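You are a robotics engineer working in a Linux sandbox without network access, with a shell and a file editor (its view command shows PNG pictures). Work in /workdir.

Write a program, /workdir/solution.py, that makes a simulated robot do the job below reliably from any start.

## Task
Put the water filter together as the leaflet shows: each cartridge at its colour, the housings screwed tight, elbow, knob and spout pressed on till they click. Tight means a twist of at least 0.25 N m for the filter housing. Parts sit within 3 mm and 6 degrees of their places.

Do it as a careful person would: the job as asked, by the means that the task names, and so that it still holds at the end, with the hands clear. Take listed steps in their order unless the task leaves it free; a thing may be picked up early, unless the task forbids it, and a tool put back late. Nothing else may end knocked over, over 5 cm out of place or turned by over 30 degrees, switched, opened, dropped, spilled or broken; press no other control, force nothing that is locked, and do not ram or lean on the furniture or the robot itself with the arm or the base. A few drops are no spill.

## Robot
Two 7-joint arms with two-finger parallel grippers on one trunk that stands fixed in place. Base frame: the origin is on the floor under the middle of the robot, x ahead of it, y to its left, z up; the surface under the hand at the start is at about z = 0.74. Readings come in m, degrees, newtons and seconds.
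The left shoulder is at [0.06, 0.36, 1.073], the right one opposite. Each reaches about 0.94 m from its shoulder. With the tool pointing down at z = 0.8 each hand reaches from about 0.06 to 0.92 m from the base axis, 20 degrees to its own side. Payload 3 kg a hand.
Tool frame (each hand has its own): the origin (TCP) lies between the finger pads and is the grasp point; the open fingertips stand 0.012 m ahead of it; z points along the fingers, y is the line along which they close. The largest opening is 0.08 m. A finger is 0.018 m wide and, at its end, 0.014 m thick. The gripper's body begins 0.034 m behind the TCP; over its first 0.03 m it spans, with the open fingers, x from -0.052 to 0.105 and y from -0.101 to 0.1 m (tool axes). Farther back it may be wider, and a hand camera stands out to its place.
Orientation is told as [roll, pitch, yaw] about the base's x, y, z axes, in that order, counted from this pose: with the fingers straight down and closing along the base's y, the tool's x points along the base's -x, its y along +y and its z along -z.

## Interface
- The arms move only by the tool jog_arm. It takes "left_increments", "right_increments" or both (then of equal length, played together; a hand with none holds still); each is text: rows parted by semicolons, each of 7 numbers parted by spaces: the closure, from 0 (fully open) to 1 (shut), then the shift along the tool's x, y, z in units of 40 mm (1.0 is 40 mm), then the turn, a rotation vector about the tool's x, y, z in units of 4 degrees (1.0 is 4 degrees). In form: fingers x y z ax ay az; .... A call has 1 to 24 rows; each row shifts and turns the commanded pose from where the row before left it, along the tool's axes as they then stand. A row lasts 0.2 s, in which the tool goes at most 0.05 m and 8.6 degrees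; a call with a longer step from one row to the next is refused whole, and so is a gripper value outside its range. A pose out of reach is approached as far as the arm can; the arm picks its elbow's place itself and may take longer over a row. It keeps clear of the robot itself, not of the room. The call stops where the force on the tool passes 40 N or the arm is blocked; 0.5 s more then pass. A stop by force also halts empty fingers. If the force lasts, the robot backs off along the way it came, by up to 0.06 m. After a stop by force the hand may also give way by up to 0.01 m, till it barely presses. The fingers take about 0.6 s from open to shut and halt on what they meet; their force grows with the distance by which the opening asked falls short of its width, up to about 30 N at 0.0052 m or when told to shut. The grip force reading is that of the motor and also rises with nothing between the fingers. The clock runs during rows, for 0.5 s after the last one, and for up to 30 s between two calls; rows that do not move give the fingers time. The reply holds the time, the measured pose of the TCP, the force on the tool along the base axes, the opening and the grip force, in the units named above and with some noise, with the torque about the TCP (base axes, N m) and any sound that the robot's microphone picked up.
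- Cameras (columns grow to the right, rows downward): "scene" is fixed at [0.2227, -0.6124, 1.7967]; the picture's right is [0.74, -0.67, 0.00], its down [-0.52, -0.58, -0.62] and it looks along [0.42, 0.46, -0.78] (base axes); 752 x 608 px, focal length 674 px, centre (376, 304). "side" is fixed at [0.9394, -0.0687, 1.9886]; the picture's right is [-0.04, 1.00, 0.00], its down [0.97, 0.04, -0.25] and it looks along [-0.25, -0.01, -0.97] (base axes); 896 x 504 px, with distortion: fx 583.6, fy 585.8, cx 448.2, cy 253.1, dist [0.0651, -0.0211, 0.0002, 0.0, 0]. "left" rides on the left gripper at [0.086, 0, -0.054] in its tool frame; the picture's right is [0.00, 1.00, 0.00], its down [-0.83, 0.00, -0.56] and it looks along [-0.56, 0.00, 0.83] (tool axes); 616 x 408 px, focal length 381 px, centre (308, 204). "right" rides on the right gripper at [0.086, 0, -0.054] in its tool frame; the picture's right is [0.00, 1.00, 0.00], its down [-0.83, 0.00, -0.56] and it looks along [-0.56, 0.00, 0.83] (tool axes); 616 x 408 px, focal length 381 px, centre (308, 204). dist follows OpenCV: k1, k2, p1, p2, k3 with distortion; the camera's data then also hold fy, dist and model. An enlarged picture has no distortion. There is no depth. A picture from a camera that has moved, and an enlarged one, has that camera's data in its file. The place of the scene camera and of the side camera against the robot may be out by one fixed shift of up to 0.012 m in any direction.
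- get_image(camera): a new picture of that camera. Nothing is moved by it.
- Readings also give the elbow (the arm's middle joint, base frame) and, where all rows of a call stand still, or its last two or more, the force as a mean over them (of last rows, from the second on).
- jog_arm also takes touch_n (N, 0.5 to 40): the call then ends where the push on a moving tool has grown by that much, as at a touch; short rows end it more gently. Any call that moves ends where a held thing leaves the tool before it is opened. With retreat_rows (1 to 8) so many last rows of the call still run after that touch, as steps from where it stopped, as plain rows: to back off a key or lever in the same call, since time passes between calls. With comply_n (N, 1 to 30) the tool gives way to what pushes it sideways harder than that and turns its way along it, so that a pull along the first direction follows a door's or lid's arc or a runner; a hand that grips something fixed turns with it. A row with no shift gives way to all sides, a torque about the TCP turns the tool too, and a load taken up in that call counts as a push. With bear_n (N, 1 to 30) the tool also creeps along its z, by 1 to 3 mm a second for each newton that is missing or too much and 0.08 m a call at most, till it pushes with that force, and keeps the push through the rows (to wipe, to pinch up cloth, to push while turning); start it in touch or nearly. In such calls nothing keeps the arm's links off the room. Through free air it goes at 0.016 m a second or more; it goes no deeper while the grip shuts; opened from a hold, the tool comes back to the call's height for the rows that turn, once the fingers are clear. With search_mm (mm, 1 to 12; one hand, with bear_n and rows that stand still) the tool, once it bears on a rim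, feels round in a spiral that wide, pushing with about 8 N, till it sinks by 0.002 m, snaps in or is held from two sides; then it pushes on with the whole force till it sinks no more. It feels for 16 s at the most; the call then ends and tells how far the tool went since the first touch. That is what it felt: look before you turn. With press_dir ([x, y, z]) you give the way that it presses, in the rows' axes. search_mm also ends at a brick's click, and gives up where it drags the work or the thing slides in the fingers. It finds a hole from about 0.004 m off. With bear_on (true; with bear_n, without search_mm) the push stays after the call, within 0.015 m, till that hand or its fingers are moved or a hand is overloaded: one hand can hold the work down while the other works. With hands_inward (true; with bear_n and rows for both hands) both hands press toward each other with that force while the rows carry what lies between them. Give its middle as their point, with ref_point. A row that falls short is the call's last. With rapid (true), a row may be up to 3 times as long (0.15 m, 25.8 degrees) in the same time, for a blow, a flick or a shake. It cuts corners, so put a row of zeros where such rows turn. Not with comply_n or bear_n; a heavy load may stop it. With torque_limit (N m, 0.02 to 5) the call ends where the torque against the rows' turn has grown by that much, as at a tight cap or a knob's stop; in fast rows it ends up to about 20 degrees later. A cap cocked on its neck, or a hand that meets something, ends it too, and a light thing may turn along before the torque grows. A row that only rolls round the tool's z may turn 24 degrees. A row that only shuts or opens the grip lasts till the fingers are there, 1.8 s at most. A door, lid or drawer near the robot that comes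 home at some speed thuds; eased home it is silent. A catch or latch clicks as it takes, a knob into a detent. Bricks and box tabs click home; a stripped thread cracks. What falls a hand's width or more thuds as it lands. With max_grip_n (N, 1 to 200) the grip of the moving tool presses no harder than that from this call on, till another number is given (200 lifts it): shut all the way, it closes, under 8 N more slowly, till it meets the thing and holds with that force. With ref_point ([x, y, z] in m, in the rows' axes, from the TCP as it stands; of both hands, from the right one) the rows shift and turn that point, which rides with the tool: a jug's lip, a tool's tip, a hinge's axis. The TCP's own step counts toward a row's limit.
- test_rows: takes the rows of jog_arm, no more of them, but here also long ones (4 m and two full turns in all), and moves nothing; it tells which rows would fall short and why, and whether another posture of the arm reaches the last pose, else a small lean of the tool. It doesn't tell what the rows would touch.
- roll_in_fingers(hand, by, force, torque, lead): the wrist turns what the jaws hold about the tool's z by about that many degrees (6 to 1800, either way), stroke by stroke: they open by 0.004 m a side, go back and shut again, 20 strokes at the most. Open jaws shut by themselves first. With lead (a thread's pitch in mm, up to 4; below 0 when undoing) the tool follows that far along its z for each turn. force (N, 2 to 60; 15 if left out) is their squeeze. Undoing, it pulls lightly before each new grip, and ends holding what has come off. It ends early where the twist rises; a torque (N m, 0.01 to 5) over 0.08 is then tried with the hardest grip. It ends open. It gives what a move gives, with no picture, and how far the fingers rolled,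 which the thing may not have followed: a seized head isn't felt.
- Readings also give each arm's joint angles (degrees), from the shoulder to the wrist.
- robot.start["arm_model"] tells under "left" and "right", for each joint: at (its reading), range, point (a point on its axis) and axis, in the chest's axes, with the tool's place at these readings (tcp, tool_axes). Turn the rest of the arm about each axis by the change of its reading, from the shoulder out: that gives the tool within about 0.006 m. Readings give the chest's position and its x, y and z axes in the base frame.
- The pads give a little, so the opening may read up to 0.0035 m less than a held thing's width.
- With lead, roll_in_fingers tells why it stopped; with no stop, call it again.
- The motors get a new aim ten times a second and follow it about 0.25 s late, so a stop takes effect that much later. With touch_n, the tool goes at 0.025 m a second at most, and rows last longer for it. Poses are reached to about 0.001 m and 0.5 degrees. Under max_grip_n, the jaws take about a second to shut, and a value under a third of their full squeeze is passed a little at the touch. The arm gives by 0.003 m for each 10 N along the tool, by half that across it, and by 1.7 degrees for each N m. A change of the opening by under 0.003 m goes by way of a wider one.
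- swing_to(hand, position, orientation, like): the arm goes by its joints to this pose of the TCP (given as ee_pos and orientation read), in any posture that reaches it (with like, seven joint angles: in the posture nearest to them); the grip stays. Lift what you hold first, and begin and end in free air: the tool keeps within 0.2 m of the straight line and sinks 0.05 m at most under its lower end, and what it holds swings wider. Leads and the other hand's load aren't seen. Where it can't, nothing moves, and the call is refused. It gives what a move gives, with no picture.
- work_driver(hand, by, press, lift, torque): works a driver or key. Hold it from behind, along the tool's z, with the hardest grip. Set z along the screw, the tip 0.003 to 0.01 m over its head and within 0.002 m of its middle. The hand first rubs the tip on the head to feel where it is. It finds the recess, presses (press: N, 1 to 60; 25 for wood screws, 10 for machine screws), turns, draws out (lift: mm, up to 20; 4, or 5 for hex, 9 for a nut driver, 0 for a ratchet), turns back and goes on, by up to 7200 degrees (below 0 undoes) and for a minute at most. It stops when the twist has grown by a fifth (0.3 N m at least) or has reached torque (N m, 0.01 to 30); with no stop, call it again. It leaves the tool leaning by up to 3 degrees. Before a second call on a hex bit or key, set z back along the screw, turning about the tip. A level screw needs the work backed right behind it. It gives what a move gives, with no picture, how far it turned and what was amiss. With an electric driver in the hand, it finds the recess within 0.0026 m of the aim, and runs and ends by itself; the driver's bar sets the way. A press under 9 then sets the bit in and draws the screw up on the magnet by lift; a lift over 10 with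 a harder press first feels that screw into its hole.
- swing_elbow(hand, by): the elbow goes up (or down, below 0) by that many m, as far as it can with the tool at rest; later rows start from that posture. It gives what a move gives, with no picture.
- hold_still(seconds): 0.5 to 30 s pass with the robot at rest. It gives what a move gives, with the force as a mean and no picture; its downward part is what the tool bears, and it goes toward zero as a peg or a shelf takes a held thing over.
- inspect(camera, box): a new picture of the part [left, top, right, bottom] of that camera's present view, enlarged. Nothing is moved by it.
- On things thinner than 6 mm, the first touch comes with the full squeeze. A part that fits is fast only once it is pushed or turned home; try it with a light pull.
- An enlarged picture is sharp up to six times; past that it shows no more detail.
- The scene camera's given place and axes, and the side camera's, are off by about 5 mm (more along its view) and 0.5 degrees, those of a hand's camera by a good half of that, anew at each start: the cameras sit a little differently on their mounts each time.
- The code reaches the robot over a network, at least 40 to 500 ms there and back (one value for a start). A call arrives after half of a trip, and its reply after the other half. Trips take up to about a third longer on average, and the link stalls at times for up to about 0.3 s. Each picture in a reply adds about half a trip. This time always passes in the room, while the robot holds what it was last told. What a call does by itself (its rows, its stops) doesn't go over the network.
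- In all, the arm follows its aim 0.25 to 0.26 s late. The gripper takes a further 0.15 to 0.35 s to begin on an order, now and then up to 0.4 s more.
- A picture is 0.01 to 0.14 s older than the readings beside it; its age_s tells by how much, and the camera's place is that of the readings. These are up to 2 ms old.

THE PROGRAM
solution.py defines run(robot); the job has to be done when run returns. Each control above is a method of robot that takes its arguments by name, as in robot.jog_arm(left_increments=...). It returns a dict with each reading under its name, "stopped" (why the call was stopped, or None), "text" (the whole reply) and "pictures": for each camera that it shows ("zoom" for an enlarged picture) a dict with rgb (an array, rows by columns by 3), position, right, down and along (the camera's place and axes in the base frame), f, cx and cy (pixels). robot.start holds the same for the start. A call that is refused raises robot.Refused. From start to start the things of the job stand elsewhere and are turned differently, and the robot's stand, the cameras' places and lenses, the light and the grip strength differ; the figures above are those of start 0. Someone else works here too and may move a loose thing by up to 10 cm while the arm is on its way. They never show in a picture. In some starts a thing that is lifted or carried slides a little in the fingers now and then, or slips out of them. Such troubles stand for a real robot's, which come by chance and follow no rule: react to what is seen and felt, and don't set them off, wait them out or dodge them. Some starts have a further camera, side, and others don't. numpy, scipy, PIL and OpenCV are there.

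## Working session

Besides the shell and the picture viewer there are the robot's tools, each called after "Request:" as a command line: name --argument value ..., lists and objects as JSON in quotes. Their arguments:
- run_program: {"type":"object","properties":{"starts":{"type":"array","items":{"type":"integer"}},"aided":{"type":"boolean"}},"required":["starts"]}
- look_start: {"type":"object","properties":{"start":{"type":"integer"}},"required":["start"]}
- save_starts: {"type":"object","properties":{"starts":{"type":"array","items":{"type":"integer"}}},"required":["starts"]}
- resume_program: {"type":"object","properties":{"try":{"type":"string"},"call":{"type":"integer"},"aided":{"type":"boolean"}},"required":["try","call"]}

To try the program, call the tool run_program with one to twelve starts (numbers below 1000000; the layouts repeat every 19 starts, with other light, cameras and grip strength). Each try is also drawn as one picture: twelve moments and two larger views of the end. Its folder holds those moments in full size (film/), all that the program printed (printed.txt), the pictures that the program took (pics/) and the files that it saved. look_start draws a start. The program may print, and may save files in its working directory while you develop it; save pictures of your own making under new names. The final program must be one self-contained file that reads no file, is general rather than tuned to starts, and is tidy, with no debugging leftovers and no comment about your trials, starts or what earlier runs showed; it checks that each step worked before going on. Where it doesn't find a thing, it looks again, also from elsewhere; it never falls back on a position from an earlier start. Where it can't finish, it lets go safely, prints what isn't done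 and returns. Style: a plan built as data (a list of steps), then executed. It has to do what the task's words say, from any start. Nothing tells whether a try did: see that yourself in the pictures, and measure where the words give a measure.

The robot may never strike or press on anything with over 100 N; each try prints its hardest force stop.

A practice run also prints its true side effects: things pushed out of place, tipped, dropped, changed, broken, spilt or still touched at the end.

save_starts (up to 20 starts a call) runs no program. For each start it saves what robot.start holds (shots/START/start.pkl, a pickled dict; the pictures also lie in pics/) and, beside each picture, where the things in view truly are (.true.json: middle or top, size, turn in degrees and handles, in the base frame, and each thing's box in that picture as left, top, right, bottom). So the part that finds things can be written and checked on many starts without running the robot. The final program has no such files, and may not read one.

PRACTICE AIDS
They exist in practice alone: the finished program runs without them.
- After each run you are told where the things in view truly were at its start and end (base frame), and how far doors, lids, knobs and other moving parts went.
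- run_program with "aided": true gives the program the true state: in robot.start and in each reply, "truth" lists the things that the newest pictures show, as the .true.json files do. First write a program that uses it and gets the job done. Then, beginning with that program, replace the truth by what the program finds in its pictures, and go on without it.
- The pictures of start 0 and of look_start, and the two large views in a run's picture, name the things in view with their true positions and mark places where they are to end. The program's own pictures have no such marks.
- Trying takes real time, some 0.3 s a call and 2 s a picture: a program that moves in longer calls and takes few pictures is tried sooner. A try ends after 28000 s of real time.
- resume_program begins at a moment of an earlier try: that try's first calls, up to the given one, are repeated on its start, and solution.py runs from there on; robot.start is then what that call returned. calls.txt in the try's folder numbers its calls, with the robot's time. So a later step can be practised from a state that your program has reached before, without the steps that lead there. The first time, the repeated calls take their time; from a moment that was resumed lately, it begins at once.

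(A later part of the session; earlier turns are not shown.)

```bash
cd /workdir && cat src/85_fitter.py
```

```text
# -------------------------------------------------------------------------------------- the skills

SIGHTING = 24
TIGHT = 0.42
PITCH = 3 * MM
CAP_OPENING = 0.068
GROPING = [rotated(turn(Z, bearing), radius * MM * X) for radius, step in ((1.1, 60), (2.2, 40)) for bearing in all_round(step)]


def centred(hold, grasp):
    """The part's pose in the tool's frame once the closing pads have squared it up between them."""
    error = hold @ grasp
    return frame(origin(error) * [1, 0, 1]) @ spin(turn_vector(error) * Y) @ inverse(grasp)


class Fitter(Worker):
    """Picks parts up, puts them on their seats and finishes them there."""

    def watch(self, arm, part, views=(), guesses=()):
        """Takes a close view of a part that rests, and refits it.  Raises Trouble if it is not there."""
        scene, shape, screens = self.scene, part.shape, self.scene.solids(part)
        flat = [] if len(guesses) else scene.ways_to_rest(part)
        guesses = [*guesses, *(pose for pose in part.pose @ np.array(shape.twins) if abs(tilt(pose) - tilt(part.pose)) < 20)]
        if shape.glossy:
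            guesses += list(about(origin(part.pose), turn(Z, [-12, -7, -3, 3, 7, 12])) @ part.pose)
        views = [*views, self.close_view(arm, shape, guesses + flat)]
        score, pose = likeliest(shape, guesses, views, screens, flat)
        newest = views[-1].match(shape, pose, 0.8 * MM, screens)
        if score < 0.7 * CONVINCING or newest and newest.shown.sum() > 12 and newest.agreement.mean() < 0.15:
            scene.lose(part)
            raise Trouble(f"the {part.shape.name} is not where it was")
        part.pose = scene.steadied(part, pose, views)

    def examine(self, part):
        """Refits a part from close views taken round it."""
        arm = self.nearest_arm(part.middle)
        views = [self.close_view(arm, part.shape, [part.pose])
                 for station in ROUNDABOUT if self.views_from(arm, part.middle, [station])]
        self.watch(arm, part, views[:-1])

    def see_load(self, arm, view):
        """Refits the load's pose in the fingers, in which it may have slid down or swivelled."""
        shape, screens, options = arm.load.shape, self.scene.solids(arm.load), []
        slight = [(0, 0, NEAR[2:], 1.15)] + [(*change, NEAR[1:], 1) for change in grid([-5, -2.5, 0, 2.5], [-5, 0, 5])]
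        gross = [(*change, WIDE[1:], 0.7) for change in grid([-7, 0, 7, 15], [-22, -10, 0, 10, 22])]
        for slide, swivel, reaches, trust in slight + gross * int(blindness(inverse(arm.hold)) < 0.6):
            if swivel and shape.glossy and trust == 1:
                continue
            slack = ((5, 0.4, 5), (1, 10, 2)) if trust < 1 else ((0.7, 0.3, 1.2), (0.6, 0.6 if shape.glossy else 2, 1.5))
            guess = moved(view.tool, -slide * MM * Z) @ turn(Y, swivel) @ arm.hold
            pose = fit(shape, guess, [view], reaches + FINE, slack, screens, view.tool)
            if trust > 1 or gaps(shape.solids.at(pose), view.tool, pad_points(arm.opening)) < 1.5 * MM:
                options.append((trust * evidence(shape, pose, [view], screens) - 4 * (trust < 1), pose))
        arm.hold = inverse(view.tool) @ max(options, key=lambda option: option[0])[1]
        self.check(arm, None, "looking")

    def reach_for(self, arm, tool, opening):
        """From the stand-off, brings the fingers round a part."""
        way = tool[:3, 2]
        arm.closure = 1 - min(opening / FULL_OPENING, 1)
        arm.go(backed(tool, STAND_OFF - 0.005), rest=2)
        touched = arm.go(backed(tool, 0.011), touch_n=8) or arm.steer(tool, way, touch_n=8)
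        if dot(origin(tool) - origin(arm.tool), way) > 0.003:
            raise Trouble(f"reaching: {touched}")

    def approach(self, part, leg):
        """Brings the hand to its stand-off and sees the part from two sides on the way."""
        arm, part.pose = leg.arm, leg.start
        stand_off = backed(part.pose @ leg.grasp, STAND_OFF)
        arm.closure = 0
        self.step_aside(arm, stand_off)
        if self.scene.review([self.look(arm)]):
            raise Trouble("things have been moved")
        views = [self.close_view(arm, part.shape, [part.pose])]
        self.travel(arm, stand_off)
        self.watch(arm, part, views)
        shift, swivel = apart(part.pose @ leg.grasp, leg.start @ leg.grasp)
        gap = gaps(self.scene.solids(part), part.pose @ leg.grasp, finger_balls(leg.width + SPARE_OPENING))
        if shift > 0.008 or swivel > 12 or gap < -1.5 * MM:
            raise Trouble(f"the {part.shape.name} lies otherwise than planned")

    def take_hold(self, part, leg):
        """Closes the fingers on the part.  If they meet it too soon or otherwise than planned, it has to be found anew."""
        arm = leg.arm
        try:
            self.reach_for(arm, part.pose @ leg.grasp, leg.width + SPARE_OPENING)
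            arm.grip(0, max_grip_n=200)
            if abs(arm.opening - leg.width) > 0.004:
                raise Trouble(f"the fingers closed to {arm.opening:.3f} m on the {part.shape.name}")
        except Trouble:
            self.scene.lose(part)
            raise
        arm.load, arm.hold, arm.heard = part, centred(inverse(arm.tool) @ part.pose, leg.grasp), ""
        part.step, part.fast = None, False

    def pick(self, part, leg):
        arm, tool = leg.arm, part.pose @ leg.grasp
        self.take_hold(part, leg)
        if arm.shift(0.03 * Z, touch_n=15) and arm.opening > 0.004:
            arm.go(tool, GENTLE, touch_n=20)
            arm.load = None
            raise Trouble(f"the {part.shape.name} does not come up")
        self.check(arm, None, "lifting")
        self.draw_out(arm)

    def draw_out(self, arm):
        """Slides the load sideways, if need be, to where nothing hangs over it."""
        cloud, obstacles = arm.cloud(droop=0), self.scene.solids(arm.load)
        wanted = min(gaps(obstacles, arm.tool, cloud) - MM, 6 * MM)
        for distance, bearing in grid([0, 0.03, 0.06, 0.09], [180, 150, 210, 120, 240, 90, 270]):
            slide = rotated(turn(Z, bearing), distance * X)
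            way = arm.line([moved(arm.tool, slide), moved(arm.tool, slide + 0.15 * Z)], stride=0.01)
            if gaps(obstacles, np.array(way), cloud).min() > wanted:
                return self.check(arm, distance and arm.shift(slide, touch_n=10), "drawing it out")
        return None

    def push_free(self, part):
        """With shut fingers, pushes a part that no grasp reaches gently along the table.  It has to be found anew."""
        push = self.planner.best_push(part)
        try:
            if not push:
                raise Trouble(f"no hand gets at the {part.shape.name}")
            arm, tool, way = push
            arm.grip(0)
            self.travel(arm, moved(tool, 0.05 * Z))
            self.planner.failed.append((arm, tool))
            self.check(arm, arm.go(moved(tool, 0.01 * Z), touch_n=5) or arm.steer(tool, Z, touch_n=5), "getting behind it")
            arm.shift(PUSH * way, touch_n=8)
            arm.go([moved(arm.tool, -4 * MM * way + rise * Z) for rise in (0, 0.05)], GENTLE)
            arm.grip(FULL_OPENING)
        finally:
            self.scene.lose(part)

    def sight(self, arm, step):
        """Takes one close view of the load's foot and the seat, and refits both."""
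        skin = arm.load.shape.skin[:, :3]
        mouth = placed(self.scene.seat(step, step.rim), grid(*[[-0.024, 0.024]] * 2, [0]))
        view = self.look(arm, np.vstack([mouth, placed(arm.tool @ arm.hold, skin[skin[:, 2] < 0.05])]))
        self.see_load(arm, view)
        self.see_base([view], 1.5)

    def present(self, arm, step, facing):
        """Brings the load upright over the seat, near enough to take aim.  Returns the way that it faces."""
        scene, facings = self.scene, all_round(10) if step.facing is None else np.zeros(1)
        self.hover(arm, scene.seat(step, step.rim + SIGHTING, facing) @ inverse(arm.hold))
        view = self.look(arm)
        self.see_load(arm, view)
        if not self.see_base([view], 5):
            self.find_base([other for other in self.arms if other is not arm])
        seat = self.planner.handiest(arm, scene.seat(step, step.let_go, facing + facings))
        facing = heading(inverse(scene.base.pose) @ seat)
        self.travel(arm, scene.seat(step, step.rim + SIGHTING, facing) @ inverse(arm.hold))
        return facing

    def feel_in(self, arm, step, aim):
        """Lowers the load at the aim and, while it meets the rim, at points round it.  Tells whether it went in."""
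        touched = arm.steer(aim, Z, origin(arm.hold), touch_n=4) or arm.shift(-6.5 * MM * Z, rest=1, touch_n=3)
        for offset in GROPING:
            self.check(arm, None, "lowering")
            if not touched or "snap" in arm.heard or self.scene.misfit(arm.load, step)[2] < step.rim - 3:
                return True
            caught = arm.go(moved(aim, offset + (arm.tool[2, 3] - aim[2, 3] + 2.5 * MM) * Z), rest=1, touch_n=7)
            touched = not caught and arm.shift(-6 * MM * Z, rest=1, touch_n=3)
        return False

    def put_on_seat(self, arm, step, facing):
        """Aims the load at its seat, feels it past the rim and lowers it; if it does not go in straight, aims anew."""
        scene = self.scene
        for _ in range(3):
            facing = self.present(arm, step, facing)
            self.sight(arm, step)
            if self.feel_in(arm, step, scene.seat(step, step.rim + 2, facing) @ inverse(arm.hold)):
                if step.shape is RING:
                    self.sight(arm, step)
                _, lean, height = scene.misfit(arm.load, step)
                if lean < 7:
                    arm.shift(min(step.let_go - 1.5 - height, 0) * MM * Z, touch_n=4)
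                    return self.check(arm, None, "lowering")
            self.check(arm, arm.shift(SIGHTING * MM * Z, touch_n=10), "drawing back")
        raise Trouble(f"the {step.shape.name} does not go onto its seat")

    def swivel(self, part, leg):
        """Takes hold of a perched part, raises it clear of the catch, and turns it till it faces as it should."""
        arm, step, scene = leg.arm, leg.site.step, self.scene
        height, facing = scene.misfit(part, step)[2], scene.facing(part)
        part.pose = scene.seat(step, height, facing)
        self.take_hold(part, leg)
        self.check(arm, arm.shift((step.home + 8 - height) * MM * Z), "raising")
        sweep = leg.sweep + wrapped(leg.facing - facing - leg.sweep)
        self.check(arm, self.twist(arm, origin(part.pose), -sweep, 8, rest=1), "swivelling")

    def put_on_table(self, arm, pose):
        self.hover(arm, moved(pose, 0.02 * Z) @ inverse(arm.hold))
        self.see_load(arm, self.look(arm))
        self.travel(arm, moved(pose, 0.015 * Z) @ inverse(arm.hold))
        arm.shift(-0.028 * Z, touch_n=3)
        self.check(arm, None, "setting down")

    def let_go(self, arm):
        """Opens the fingers and draws them back till the camera has the part in view."""
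        arm.load = None
        arm.grip(min(arm.opening + SPARE_OPENING, FULL_OPENING))
        stopped = arm.go(backed(arm.tool, STAND_OFF), GENTLE)
        arm.closure = 0
        self.check(arm, stopped or arm.play([arm.tool], rest=2), "letting go")

    def carry(self, part, leg):
        """One leg: pick the part up, put it down, and see where it has come to rest."""
        arm, step = leg.arm, leg.site.step
        self.planner.failed.append((arm, leg.start @ leg.grasp))
        self.approach(part, leg)
        if step and self.scene.seated(step):
            return
        if leg.sweep is not None:
            self.swivel(part, leg)
        elif step:
            self.pick(part, leg)
            self.put_on_seat(arm, step, leg.facing)
        else:
            self.pick(part, leg)
            self.put_on_table(arm, leg.site.pose @ turn(Z, leg.facing))
        if step and step.finish == "click":
            self.click(arm)
        self.let_go(arm)
        self.look_back(arm, part, step)
        self.planner.failed.pop()

    def look_back(self, arm, part, step=None):
        """Sees from two sides where a part that was just let go has come to rest."""
        guesses = self.scene.ways_to_sit(step, part) if step else []
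        views = [self.close_view(arm, part.shape, [part.pose, *guesses])]
        self.step_aside(arm, arm.tool)
        if step:
            self.see_base([*views, self.look(arm)], 1.5)
        self.watch(arm, part, views, guesses)

    def click(self, arm):
        """Presses the load down, harder each time, till it is heard to snap."""
        for force in 6, 12, 20:
            if "snap" not in arm.heard:
                arm.shift(-0.012 * Z, touch_n=force)
                self.check(arm, None, "pressing")
        arm.load.fast = arm.heard.rfind("snap") > arm.heard.rfind("pop")

    def twist(self, arm, centre, degrees, pace, pitch=0, **options):
        """Turns the hand clockwise round the upright axis through the centre, sinking by the pitch for each turn."""
        angles = np.linspace(0, degrees, int(abs(degrees) / pace) + 2)[1:]
        drops = angles[:, None] / 360 * pitch * Z
        return arm.play(moved(about(centre, turn(Z, -angles)) @ arm.tool, -drops), **options)

    def tighten(self, arm, centre):
        """Turns on with a firm grip, a little at a time.  Tells whether the twist came up to TIGHT."""
        arm.grip(0, max_grip_n=20)
        torques = [0]
        while len(torques) < 5 or len(torques) < 14 and max(torques[-2:]) > 0.1:
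            self.twist(arm, centre, 1.8 if torques[-1] < 1.3 * TIGHT else 0.6, 2)
            torques.append(arm.read("moment")[2])
            if sum(torques[-3:]) > 3 * TIGHT:
                return True
        return False

    def screw(self, part, step):
        """Screws a housing down in strokes, with a light grip that slips when it seats, and tightens it."""
        scene = self.scene
        arm, grasps = self.planner.longest_stroke(part)
        height, sweep = scene.misfit(part, step)[2], min(10 * (len(grasps) - 3), 300)
        self.hover(arm, backed(scene.seat(step, height) @ grasps[0], STAND_OFF))
        if not self.see_base([self.look(arm)], 3):
            self.find_base([arm])
        self.travel(arm, backed(scene.seat(step, height) @ grasps[0], STAND_OFF))
        self.reach_for(arm, scene.seat(step, height) @ grasps[0], CAP_OPENING)
        for _ in range(int(1500 / sweep) + 2):
            centre, start = origin(scene.seat(step, height)), arm.tool
            arm.grip(0, max_grip_n=8)
            stopped = self.twist(arm, centre, sweep, 20.5, PITCH, rapid=True, torque_limit=0.12)
            part.fast = (stopped or height < step.home + 0.1) and self.tighten(arm, centre)
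            turned = (heading(start @ inverse(arm.tool)) + 10) % 360 - 10
            height = max(height - turned / 360 * PITCH / MM, step.home)
            if part.fast:
                break
            arm.grip(CAP_OPENING)
            self.twist(arm, centre, -max(turned, 1), 24, rapid=True)
            arm.steer(scene.seat(step, height) @ grasps[0], Z)
        part.pose = scene.seat(step, height)
        self.let_go(arm)
        self.look_back(arm, part, step)
        if not scene.on_seat(part, step):
            part.step = None
        return part.fast and part.step and scene.misfit(part, step)[2] < step.home + 2.5

    def advance(self, step):
        """Makes the step's next move.  Tells whether the step is done."""
        scene = self.scene
        self.look_for_lost()
        part = scene.seated(step)
        if part:
            return step.finish != "screw" or self.screw(part, step)
        if not scene.loose(step.shape):
            self.search(step.shape)
            if not scene.loose(step.shape):
                raise Trouble(f"no {step.shape.name} is to be seen")
            return False
        move = self.planner.next_move(step)
        if not move:
            self.examine(scene.loose(step.shape)[0])
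            move = self.planner.next_move(step)
        if move:
            self.carry(*move)
        else:
            self.push_free(scene.loose(step.shape)[0])
        return False

    def free_hand(self, arm):
        """Puts the hand's load, if it still has one, down on a free spot, and opens the fingers."""
        part = arm.load
        arm.wait(1)
        if part and arm.opening > 0.004:
            self.attempt("setting it aside", lambda: self.put_on_table(arm, self.planner.resting_place(arm)))
        self.let_go(arm)
        if part:
            self.scene.lose(part)

    def attempt(self, name, action):
        """The action's result, or None if it ran into trouble."""
        try:
            return action()
        except (Trouble, self.robot.Refused) as trouble:
            print(f"{name}: {trouble}")
            return None

    def persist(self, name, action, tries):
        """Repeats the action till it succeeds, and frees the hands after each mishap."""
        for _ in range(tries):
            if self.attempt(name, action):
                return True
            for arm in self.arms:
                if arm.load or arm.closure:
                    self.attempt("freeing the hand", lambda: self.free_hand(arm))
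        return False


def run(robot):
    fitter = Fitter(robot)
    to_do = list(PLAN)
    if fitter.persist("looking round", fitter.get_ready, tries=3):
        while to_do and fitter.persist(to_do[0].name, lambda: fitter.advance(to_do[0]), tries=14):
            to_do.pop(0)
    for arm in fitter.arms:
        fitter.attempt("parking", lambda: fitter.park(arm))
    print("Not done: " + "; ".join(step.name for step in to_do) if to_do else "The water filter is put together.")
```

```bash
cd /workdir && cat src/80_worker.py src/50_plan.py src/60_scene.py
```

```text
# ------------------------------------------------------------------------------ moving and looking

CRUISING = 0.155
CLEARANCE = 0.02
GENTLE = 0.012

# Where the left hand's camera stands and what it looks at, from the base; the right hand mirrors them.
OVERVIEWS = [((-0.30, 0.10, 0.45), (-0.02, 0.10)), ((-0.20, 0.25, 0.45), (0.05, 0.0))]
CLOSE_UPS = [((-0.22, 0.0, 0.18), (0, 0)), ((-0.11, 0.16, 0.25), (0, 0)), ((-0.08, 0.03, 0.30), (0, 0))]
ROUNDABOUT = [((-0.15, 0.10, 0.34), (0, 0)), ((-0.15, -0.10, 0.34), (0, 0)), ((-0.03, 0.03, 0.38), (0, 0))]
SURVEYS = [[((-0.10, 0.12, 0.45), (0.02, 0.40)), ((-0.10, 0.33, 0.44), (0.10, 0.36)),
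            ((-0.07, 0.44, 0.42), (0.06, 0.15)), ((-0.42, 0.32, 0.44), (-0.18, 0.33))],
           [((-0.05, 0.05, 0.36), (0.08, 0.05)), ((-0.02, 0.22, 0.36), (0.14, 0.25)), ((-0.02, 0.45, 0.36), (0.14, 0.45)),
            ((-0.25, 0.48, 0.36), (-0.10, 0.48)), ((-0.25, 0.25, 0.36), (-0.10, 0.25)), ((-0.33, 0.08, 0.36), (-0.22, 0.05))]]


class Worker:
    """The robot's two arms and what they know: carries hands about and takes pictures."""

    def __init__(self, robot):
        self.robot, readings = robot, dict(robot.start)
        self.arms = [Arm(robot, name, readings) for name in ("left", "right")]
        self.scene = Scene()
        self.planner = Planner(self.scene, self.arms)

    def nearest_arm(self, point):
        return max(self.arms, key=lambda arm: arm.side * point[1])

    def check(self, arm, stopped, what):
        """Raises Trouble if the load is gone or the move was stopped."""
        if arm.load:
            arm.load.pose = arm.tool @ arm.hold
            if arm.opening < 0.004:
                raise Trouble(f"the {arm.load.shape.name} slipped out")
        if stopped:
            raise Trouble(f"{what}: {stopped}")

    def hover(self, arm, goal):
        """Brings the hand over the goal: up, then across by its joints, high enough to clear all that is known."""
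        for other in self.arms:
            if other is not arm and apart(other.tool, other.home)[0] > 0.1 and goal is not arm.home:
                self.park(other)
        postures = np.array([arm.joints, arm.linkage.solve(goal[None])[0][0]])
        cloud, obstacles, ends, courses = arm.cloud(), self.scene.solids(arm.load), np.array([arm.tool, goal]), []
        hanging = (rotated(ends, cloud[:, :3])[..., 2] - cloud[:, 3]).min()
        for height in TABLE + CRUISING - hanging + np.arange(0, 0.2, 0.03):
            ends[:, 2, 3] = np.maximum(ends[:, 2, 3], height)
            postures, reached = arm.linkage.solve(ends, postures)
            course = arm.linkage.forward(np.linspace(*postures, 24))[0]
            clear = gaps(obstacles, course, cloud)
            courses.append((min(clear.min(), CLEARANCE), -height, np.where(reached[:, None, None], ends, course[[0, -1]]), postures[1]))
            if clear.min() >= min(CLEARANCE, 0.8 * clear[0], 0.8 * clear[-1]):
                break
        _, _, (over_here, over_there), posture = max(courses, key=lambda option: option[:2])
        if apart(arm.tool, over_here)[0] > 0.008:
            self.check(arm, arm.go(over_here, 0.03), "rising")
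        self.check(arm, arm.swing(over_there, posture), "crossing")

    def travel(self, arm, goal):
        self.hover(arm, goal)
        if apart(arm.tool, goal)[0] > 0.003:
            self.check(arm, arm.go(goal, GENTLE, rest=2), "coming down")

    def park(self, arm):
        self.hover(arm, arm.home)

    def look(self, arm, points=None):
        """A view from the hand, enlarged round the points if any are given."""
        if points is None:
            return View(self.robot.get_image(camera=arm.name)["pictures"][arm.name], arm)
        lens = self.robot.start["pictures"][arm.name]
        size = np.array(lens["rgb"].shape[1::-1])
        local = placed(inverse(arm.tool @ arm.mount @ arm.lens), points)
        pixels = np.clip(local[:, :2] / np.maximum(local[:, 2:], 0.01) * lens["f"] + [lens["cx"], lens["cy"]], 0, size)
        half = size / 2 * np.clip(((np.ptp(pixels, axis=0) + 40) / size).max(), 1 / 4, 1)
        middle = np.clip((pixels.min(0) + pixels.max(0)) / 2, half, size - half)
        box = np.round([*(middle - half), *(middle + half)]).tolist()
        return View(self.robot.inspect(camera=arm.name, box=box)["pictures"]["zoom"], arm, enlarged=True)

    def close_view(self, arm, shape, poses):
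        return self.look(arm, placed(np.array(poses), shape.skin[:, :3]).reshape(-1, 3))

    def step_aside(self, arm, tool):
        """Hovers beside the pose, for a view from another side."""
        aside = tool[:3, 1] * np.sign(dot(tool[:3, 1], arm.linkage.shoulder - origin(tool)))
        self.hover(arm, moved(tool, 0.06 * aside * [1, 1, 0]))

    def view_from(self, arm, eye, target):
        """A view of the target from the eye, or from as near to it as the hand can safely get."""
        shifts = np.linspace(0, 0.2, 21)[:, None] * unit((arm.linkage.shoulder - eye) * [1, 1, 0])
        eyes = eye + np.vstack([shifts, shifts + 0.05 * Z, shifts + 0.1 * Z])
        along = unit(target - eyes)
        right = unit(np.cross(Z, along))
        tools = frame(eyes, np.stack([right, np.cross(along, right), along], -1)) @ inverse(arm.mount)
        obstacles = self.scene.solids(arm.load)
        usable = (self.planner.arm_cost(arm, tools, obstacles)[0] < 1.5) & (gaps(obstacles, tools, arm.cloud()) > 0.035)
        if not usable.any():
            return []
        self.travel(arm, tools[usable.argmax()])
        return [self.look(arm)]

    def views_from(self, arm, centre, stations):
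        mirror = np.array([1, arm.side, 1])
        return [view for eye, target in stations
                for view in self.view_from(arm, centre + mirror * eye, centre + mirror * [*target, 0.02])]

    def find_base(self, arms):
        """Looks over the table in front of the robot till the base is seen."""
        ahead, views = np.array([0.72, 0, TABLE]), []
        for station in OVERVIEWS:
            for arm in arms:
                views += self.views_from(arm, ahead, [station])
                if views and self.scene.find_base(views):
                    return views
        raise Trouble("the base is not to be seen")

    def get_ready(self):
        """Finds the base, fits both cameras' mounts to it, and finds all else."""
        scene = self.scene
        for arm in self.arms:
            arm.grip(FULL_OPENING)
            self.park(arm)
        self.arms[0].wait(1)
        for arm in self.arms:
            arm.mount = inverse(arm.tool) @ self.look(arm).mount
        self.find_base(self.arms)
        close, wide = [], []
        for arm in self.arms:
            views = self.views_from(arm, origin(scene.base.pose), OVERVIEWS[:1] + CLOSE_UPS)
            close += views
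            wide += [views[0], views[-1], *self.views_from(arm, origin(scene.base.pose), SURVEYS[0])]
        pose = fit(BASE, scene.base.pose, close, (8, 6, 5, 4) + NEAR + FINE[-2:], (10, (0.1, 0.1, 5)), Solids(),
                   calibrate=self.arms)
        scene.table = pose[2, 3]
        scene.shift_base(pose)
        scene.find_furniture(wide)
        for _ in range(2):
            scene.find_parts(wide)
        self.search()
        return True

    def look_for_lost(self):
        """Looks round every place where a part has just gone missing."""
        scene = self.scene
        for part in scene.missing():
            if part.pose is None and part.last_seen is not None:
                spot, part.last_seen = np.append(part.last_seen[:2], TABLE), None
                views = self.views_from(self.nearest_arm(spot), spot, ROUNDABOUT)
                if norm(spot - origin(scene.base.pose)) < 0.2:
                    self.see_base(views, 3)
                scene.take_stock(views)

    def search(self, shape=None):
        """Looks all over the table, from ever more places, while a part (of the shape, if one is given) is missing."""
        scene = self.scene
        for stations in SURVEYS[::-1]:
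            if scene.missing(shape):
                scene.take_stock([view for arm in self.arms for view in
                                  self.views_from(arm, origin(scene.base.pose), OVERVIEWS[:1] + CLOSE_UPS[-1:] + stations)])

    def see_base(self, views, slack):
        """Refits the base, which may have slid by about the slack (mm).  Tells whether it is there, for all one sees."""
        scene = self.scene
        screens = scene.solids(scene.base)
        if sum(view.shows(placed(scene.base.pose, BASE.edges[:, :3]), screens).sum() for view in views) < 25:
            return True
        pose = fit(BASE, scene.base.pose, views, WIDE[1:] + FINE if slack > 2 else NEAR[1:] + FINE,
                   ((slack, slack, 0.05), (0.02, 0.02, 0.5 * slack)), screens)
        if support(BASE, pose, views, screens, whole=False) < 0.3:
            return False
        scene.shift_base(pose)
        return True


# ---------------------------------------------------------------------------------------- the plan

@dataclass(frozen=True)
class Step:
    """One part onto its seat.

    Heights (mm over the table) are those of the part's underside: where it meets the seat's rim, under which
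    it counts as on the seat, down to which the hand brings it, and where it ends.
    """
    name: str
    shape: Shape
    spot: tuple
    rim: float
    seated: float
    let_go: float
    home: float
    finish: str
    facing: float = None


BASE, LEAFLET = base_shape(), leaflet_shape()
BEHIND_LEAFLET = Solids(boxes=[block((-10, 300), (-215, 215), (-300, 4), turn(Y, -60.3))])
CARTRIDGE_BOARD = board_shape(*[(x, -55, 21, 25) for x in (-95, 0, 95)])
HOUSING_BOARD = board_shape((-112, 54, 21, 11), (107, 76, 30, 6))
RING, HOUSING, STRAINER = ring_shape(), housing_shape(), strainer_shape()
ELBOW, KNOB, SPOUT = elbow_shape(), knob_shape(), spout_shape()
CARTRIDGES = {colour: cartridge_shape(colour) for colour in NECKS}

PLAN = [
    *[Step(f"sealing ring over the {colour} neck", RING, spot, rim=53, seated=37, let_go=41, home=34, finish="lay")
      for colour, spot in NECKS.items()],
    *[Step(f"{colour} cartridge at its colour", CARTRIDGES[colour], spot, rim=53, seated=38, let_go=34, home=34,
           finish="lay") for colour, spot in NECKS.items()],
    *[Step(f"housing screwed tight over the {colour} cartridge", HOUSING, spot, rim=53, seated=51, let_go=48, home=39,
           finish="screw") for colour, spot in NECKS.items()],
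    Step("strainer in the inlet", STRAINER, PORT, rim=49, seated=44, let_go=38, home=34, finish="lay"),
    Step("elbow clicked onto the inlet", ELBOW, PORT, rim=49, seated=44, let_go=34, home=34, finish="click", facing=90),
    Step("knob clicked onto its stem", KNOB, STEM, rim=54, seated=48, let_go=37.5, home=37.5, finish="click"),
    Step("spout clicked onto its post", SPOUT, POST, rim=56, seated=48, let_go=34, home=34, finish="click", facing=-90),
]


# --------------------------------------------------------------------------------------- the scene

CONVINCING = 0.29


@dataclass(eq=False)
class Thing:
    shape: Shape
    pose: np.ndarray = None
    step: Step = None
    last_seen: np.ndarray = None
    fast: bool = False

    @property
    def middle(self):
        return placed(self.pose, self.shape.middle)


class Scene:
    """What is known of the table.  A thing's pose is None while it is missing; a part at home has its step."""

    def __init__(self):
        self.base, self.leaflet = Thing(BASE), Thing(LEAFLET)
        self.boards = {1: Thing(CARTRIDGE_BOARD), -1: Thing(HOUSING_BOARD)}
        order = [HOUSING, *CARTRIDGES.values(), RING, KNOB, ELBOW, STRAINER, SPOUT]
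        self.parts = [Thing(shape) for shape in sorted((step.shape for step in PLAN), key=order.index)]
        self.room = Solids(boxes=[block((0, 2000), (-2000, 2000), (0, TABLE / MM))])
        self.beyond, self.table = Solids(), TABLE

    def solids(self, *without):
        things = [self.base, self.leaflet, *self.boards.values(), *self.parts]
        return sum((thing.shape.solids.at(thing.pose) for thing in things
                    if thing.pose is not None and thing not in without), self.room)

    def loose(self, shape=None):
        return [part for part in self.parts if not part.step and part.pose is not None and shape in (None, part.shape)]

    def missing(self, shape=None):
        return [part for part in self.parts if part.pose is None and shape in (None, part.shape)]

    def seat(self, step, height, facing=0):
        return self.base.pose @ frame(np.array([*step.spot, height]) * MM) @ turn(Z, facing)

    def misfit(self, part, step):
        """How far the part's middle is from the axis of the step's seat (mm), its lean, and its underside's height."""
        offset = inverse(self.seat(step, 0)) @ part.pose
        return norm(placed(offset, part.shape.middle * Z)[:2]) / MM, tilt(offset), offset[2, 3] / MM

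    def facing(self, part):
        return heading(inverse(self.base.pose) @ part.pose)

    def leeway(self, step, facings):
        """How far the step's part keeps from the housings when it sits on its seat, for each facing."""
        housings = [HOUSING.solids.at(self.seat(other, other.home)) for other in PLAN if other.shape is HOUSING]
        return gaps(sum(housings, Solids()), self.seat(step, step.home, facings), step.shape.skin)

    def perched(self, part, step):
        """Whether the part is upright on the step's seat, past its rim."""
        shift, lean, height = self.misfit(part, step)
        return part.shape is step.shape and shift < 4.5 and lean < 6 and height < step.seated

    def on_seat(self, part, step):
        """Whether the part is on the step's seat and faces the right way."""
        return self.perched(part, step) and (step.facing is None or abs(wrapped(self.facing(part) - step.facing)) < 4)

    def seated(self, step):
        """The part that is on the step's seat, if any."""
        for part in self.loose(step.shape):
            if self.on_seat(part, step) and (part.fast or step.finish != "click"):
                part.step = step
        return next((part for part in self.parts if part.step is step), None)

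    def ways_to_sit(self, step, part=None):
        """Poses in which a part may come to rest on the step's seat: home, high or hooked."""
        if part:
            facings = [self.facing(part)]
        else:
            facings = [0] if step.facing is None else all_round(30)
        level = [self.seat(step, height, facing) for height in {step.home, step.let_go} for facing in facings]
        hooked = [self.seat(step, step.rim - drop, facing) @ turn(Y, lean)
                  for drop, lean in ((0, 3), (6, 22), (13, 12)) for facing in all_round(45)]
        return level + hooked * (step.shape is RING)

    def lose(self, part):
        part.last_seen, part.pose, part.step = part.middle, None, None

    def shift_base(self, pose):
        """Sets the base down flat on the table at the pose, and with it the parts that it bears."""
        pose = frame([*pose[:2, 3], self.table]) @ turn(Z, heading(pose))
        for part in self.parts:
            if part.step:
                part.pose = pose @ inverse(self.base.pose) @ part.pose
        self.base.pose = pose

    def floors(self, shape):
        """The heights of the surfaces on which the shape may stand."""
        return self.table + np.array([0, BOARD, PEDESTAL] + [DECK] * (shape not in (HOUSING, KNOB))) * MM

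    def settled(self, shape, pose):
        """The pose, set exactly upright on the surface under it if it nearly is."""
        floors = self.floors(shape)
        floor = floors[np.abs(floors - pose[2, 3]).argmin()]
        if tilt(pose) > 6 or abs(floor - pose[2, 3]) > 3 * MM:
            return pose
        return frame([*pose[:2, 3], floor]) @ turn(Z, heading(pose))

    def laid_flat(self, part):
        """The pose that the part takes when it sinks from its own onto its side on the table."""
        shape, axis = part.shape, part.pose[:3, 2]
        attitudes = np.array([rests[0] for rests in shape.rests if tilt(rests[0]) > 85])
        if len(attitudes) > 1:
            attitudes = turn(Z, heading(part.pose @ inverse(attitudes))) @ attitudes
            attitude = attitudes[apart(attitudes, part.pose)[1].argmin()]
        else:
            attitude = spin(np.radians(90 - tilt(part.pose)) * unit(np.cross(Z, axis))) @ part.pose
        return shape.on_spot(attitude, [*part.middle[:2], self.table])

    def ways_to_rest(self, part):
        """Poses near the part's own in which it stands straight, or lies flat on the table, swung or slid a little."""
        if tilt(part.pose) < 45:
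            standing = [frame([*part.pose[:2, 3], floor]) @ turn(Z, heading(part.pose)) for floor in self.floors(part.shape)]
            return [moved(pose, slide * MM) for pose in standing for slide in grid([-4, 0, 4], [-4, 0, 4], [0])
                    if abs(pose[2, 3] - part.pose[2, 3]) < 0.012 and self.plausible(part.shape, pose, part)]
        if not self.plausible(part.shape, self.laid_flat(part), part):
            return []
        pose = self.laid_flat(part)
        sideways = unit(np.cross(Z, pose[:3, 2]))
        return [moved(about(placed(pose, 2 * part.shape.middle * Z), turn(Z, swing)) @ pose, slide * MM * sideways)
                for swing, slide in grid(np.arange(-28, 29, 4), [-5, 0, 5])]

    def steadied(self, part, pose, views):
        """The pose, refitted as standing on the surface under it if it nearly does."""
        upright = self.settled(part.shape, pose)
        if upright is pose:
            return pose
        return fit(part.shape, upright, views, NEAR[1:] + FINE, ((2, 2, 0.1), (0.1, 0.1, 5)), self.solids(part))

    def find_base(self, views):
        found = ranked(BASE, Chart(views).candidates(BASE, Solids(), 4), views, Solids(), ((10, 10, 2), (0.5, 0.5, 5)))
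        if not found or found[0][0] < CONVINCING:
            return False
        self.shift_base(found[0][1])
        return True

    def find_furniture(self, views):
        """The leaflet behind the base, the walls by it, the laden side table, and the board on either side."""
        guesses = self.base.pose @ frame(grid([0.17, 0.18], np.arange(-0.06, 0.061, 0.012), [0]))
        self.leaflet.pose = ranked(LEAFLET, guesses, views, self.solids(self.leaflet), ((10, 10, 1), (0.3, 0.3, 2)))[0][1]
        self.room += Solids(boxes=[block((195, 400), (-900, 900), (0, 900), self.leaflet.pose),
                                   block((-700, 400), (640, 900), (0, 900), self.base.pose),
                                   block((-400, 400), (-1200, -660), (0, 120), self.base.pose)])
        self.beyond = Solids(boxes=[block((-900, 900), (-1400, -630), (-50, 300), self.base.pose)])
        chart = Chart(views)
        for side, board in self.boards.items():
            other_side = Solids(boxes=[block((-900, 900), (0, -2000 * side), (-50, 300), self.base.pose)])
            guesses = chart.candidates(board.shape, other_side + self.beyond, 3)
            found = ranked(board.shape, guesses, views, self.solids(board), ((8, 8, 1), (0.2, 0.2, 4)))
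            board.pose = found[0][1] if found and found[0][0] > CONVINCING else None

    def best_twin(self, part, pose, views):
        twins = [pose @ twin for twin in part.shape.twins if tilt(pose @ twin) < 135]
        return ranked(part.shape, twins, views, self.solids(part), (3, 10), NEAR)[:1]

    def find_parts(self, views, spare=6):
        """Searches the views for every missing part, trying so many spare candidates."""
        if not self.missing():
            return
        known = [placed(part.pose, part.shape.skin[:, :3]) for part in self.parts if part.pose is not None]
        chart = Chart(views, BEHIND_LEAFLET.at(self.leaflet.pose), known)
        for shape in dict.fromkeys(part.shape for part in self.missing()):
            missing = self.missing(shape)
            guesses = chart.candidates(shape, self.solids() + self.beyond, len(missing) + spare)
            for score, pose in ranked(shape, guesses, views, self.solids()):
                if missing and score > CONVINCING - 0.05 and self.plausible(shape, pose):
                    for score, pose in self.best_twin(missing[0], pose, views):
                        if score > CONVINCING:
                            missing.pop(0).pose = self.settled(shape, pose)

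    def find_on_seats(self, views):
        """Searches the seats for every missing part."""
        for step in PLAN:
            missing = self.missing(step.shape)
            if missing:
                score, pose = likeliest(step.shape, self.ways_to_sit(step), views, self.solids())
                if score > 1.3 * CONVINCING and self.plausible(step.shape, pose):
                    missing[0].pose = self.settled(step.shape, pose)

    def plausible(self, shape, pose, *without):
        """Whether the shape rests on something there, and in nothing."""
        distances = self.solids(*without).distance(placed(pose, shape.skin[:, :3]))
        alone = all(norm(placed(pose, shape.middle) - part.middle) > 0.015 for part in self.loose() if part not in without)
        return alone and distances.min() < 6 * MM and np.mean(distances < -3.5 * MM) < 0.08

    def review(self, views):
        """Forgets the place of every loose part that the views should show there and do not; tells if there was one."""
        loose = self.loose()
        for part in loose:
            screens = self.solids(part)
            showing = [view for view in views if view.shows(placed(part.pose, part.shape.skin[:, :3]), screens).mean() > 0.7
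                       and norm(origin(view.camera) - part.middle) < 0.65]
            if showing:
                score, pose = ranked(part.shape, [part.pose], showing, screens, (2, 3), NEAR)[0]
                if score < 0.55 * CONVINCING:
                    self.lose(part)
        return loose != self.loose()

    def take_stock(self, views):
        self.review(views)
        if views:
            self.find_parts(views)
            self.find_on_seats(views)
            self.find_parts(views, spare=45)
```

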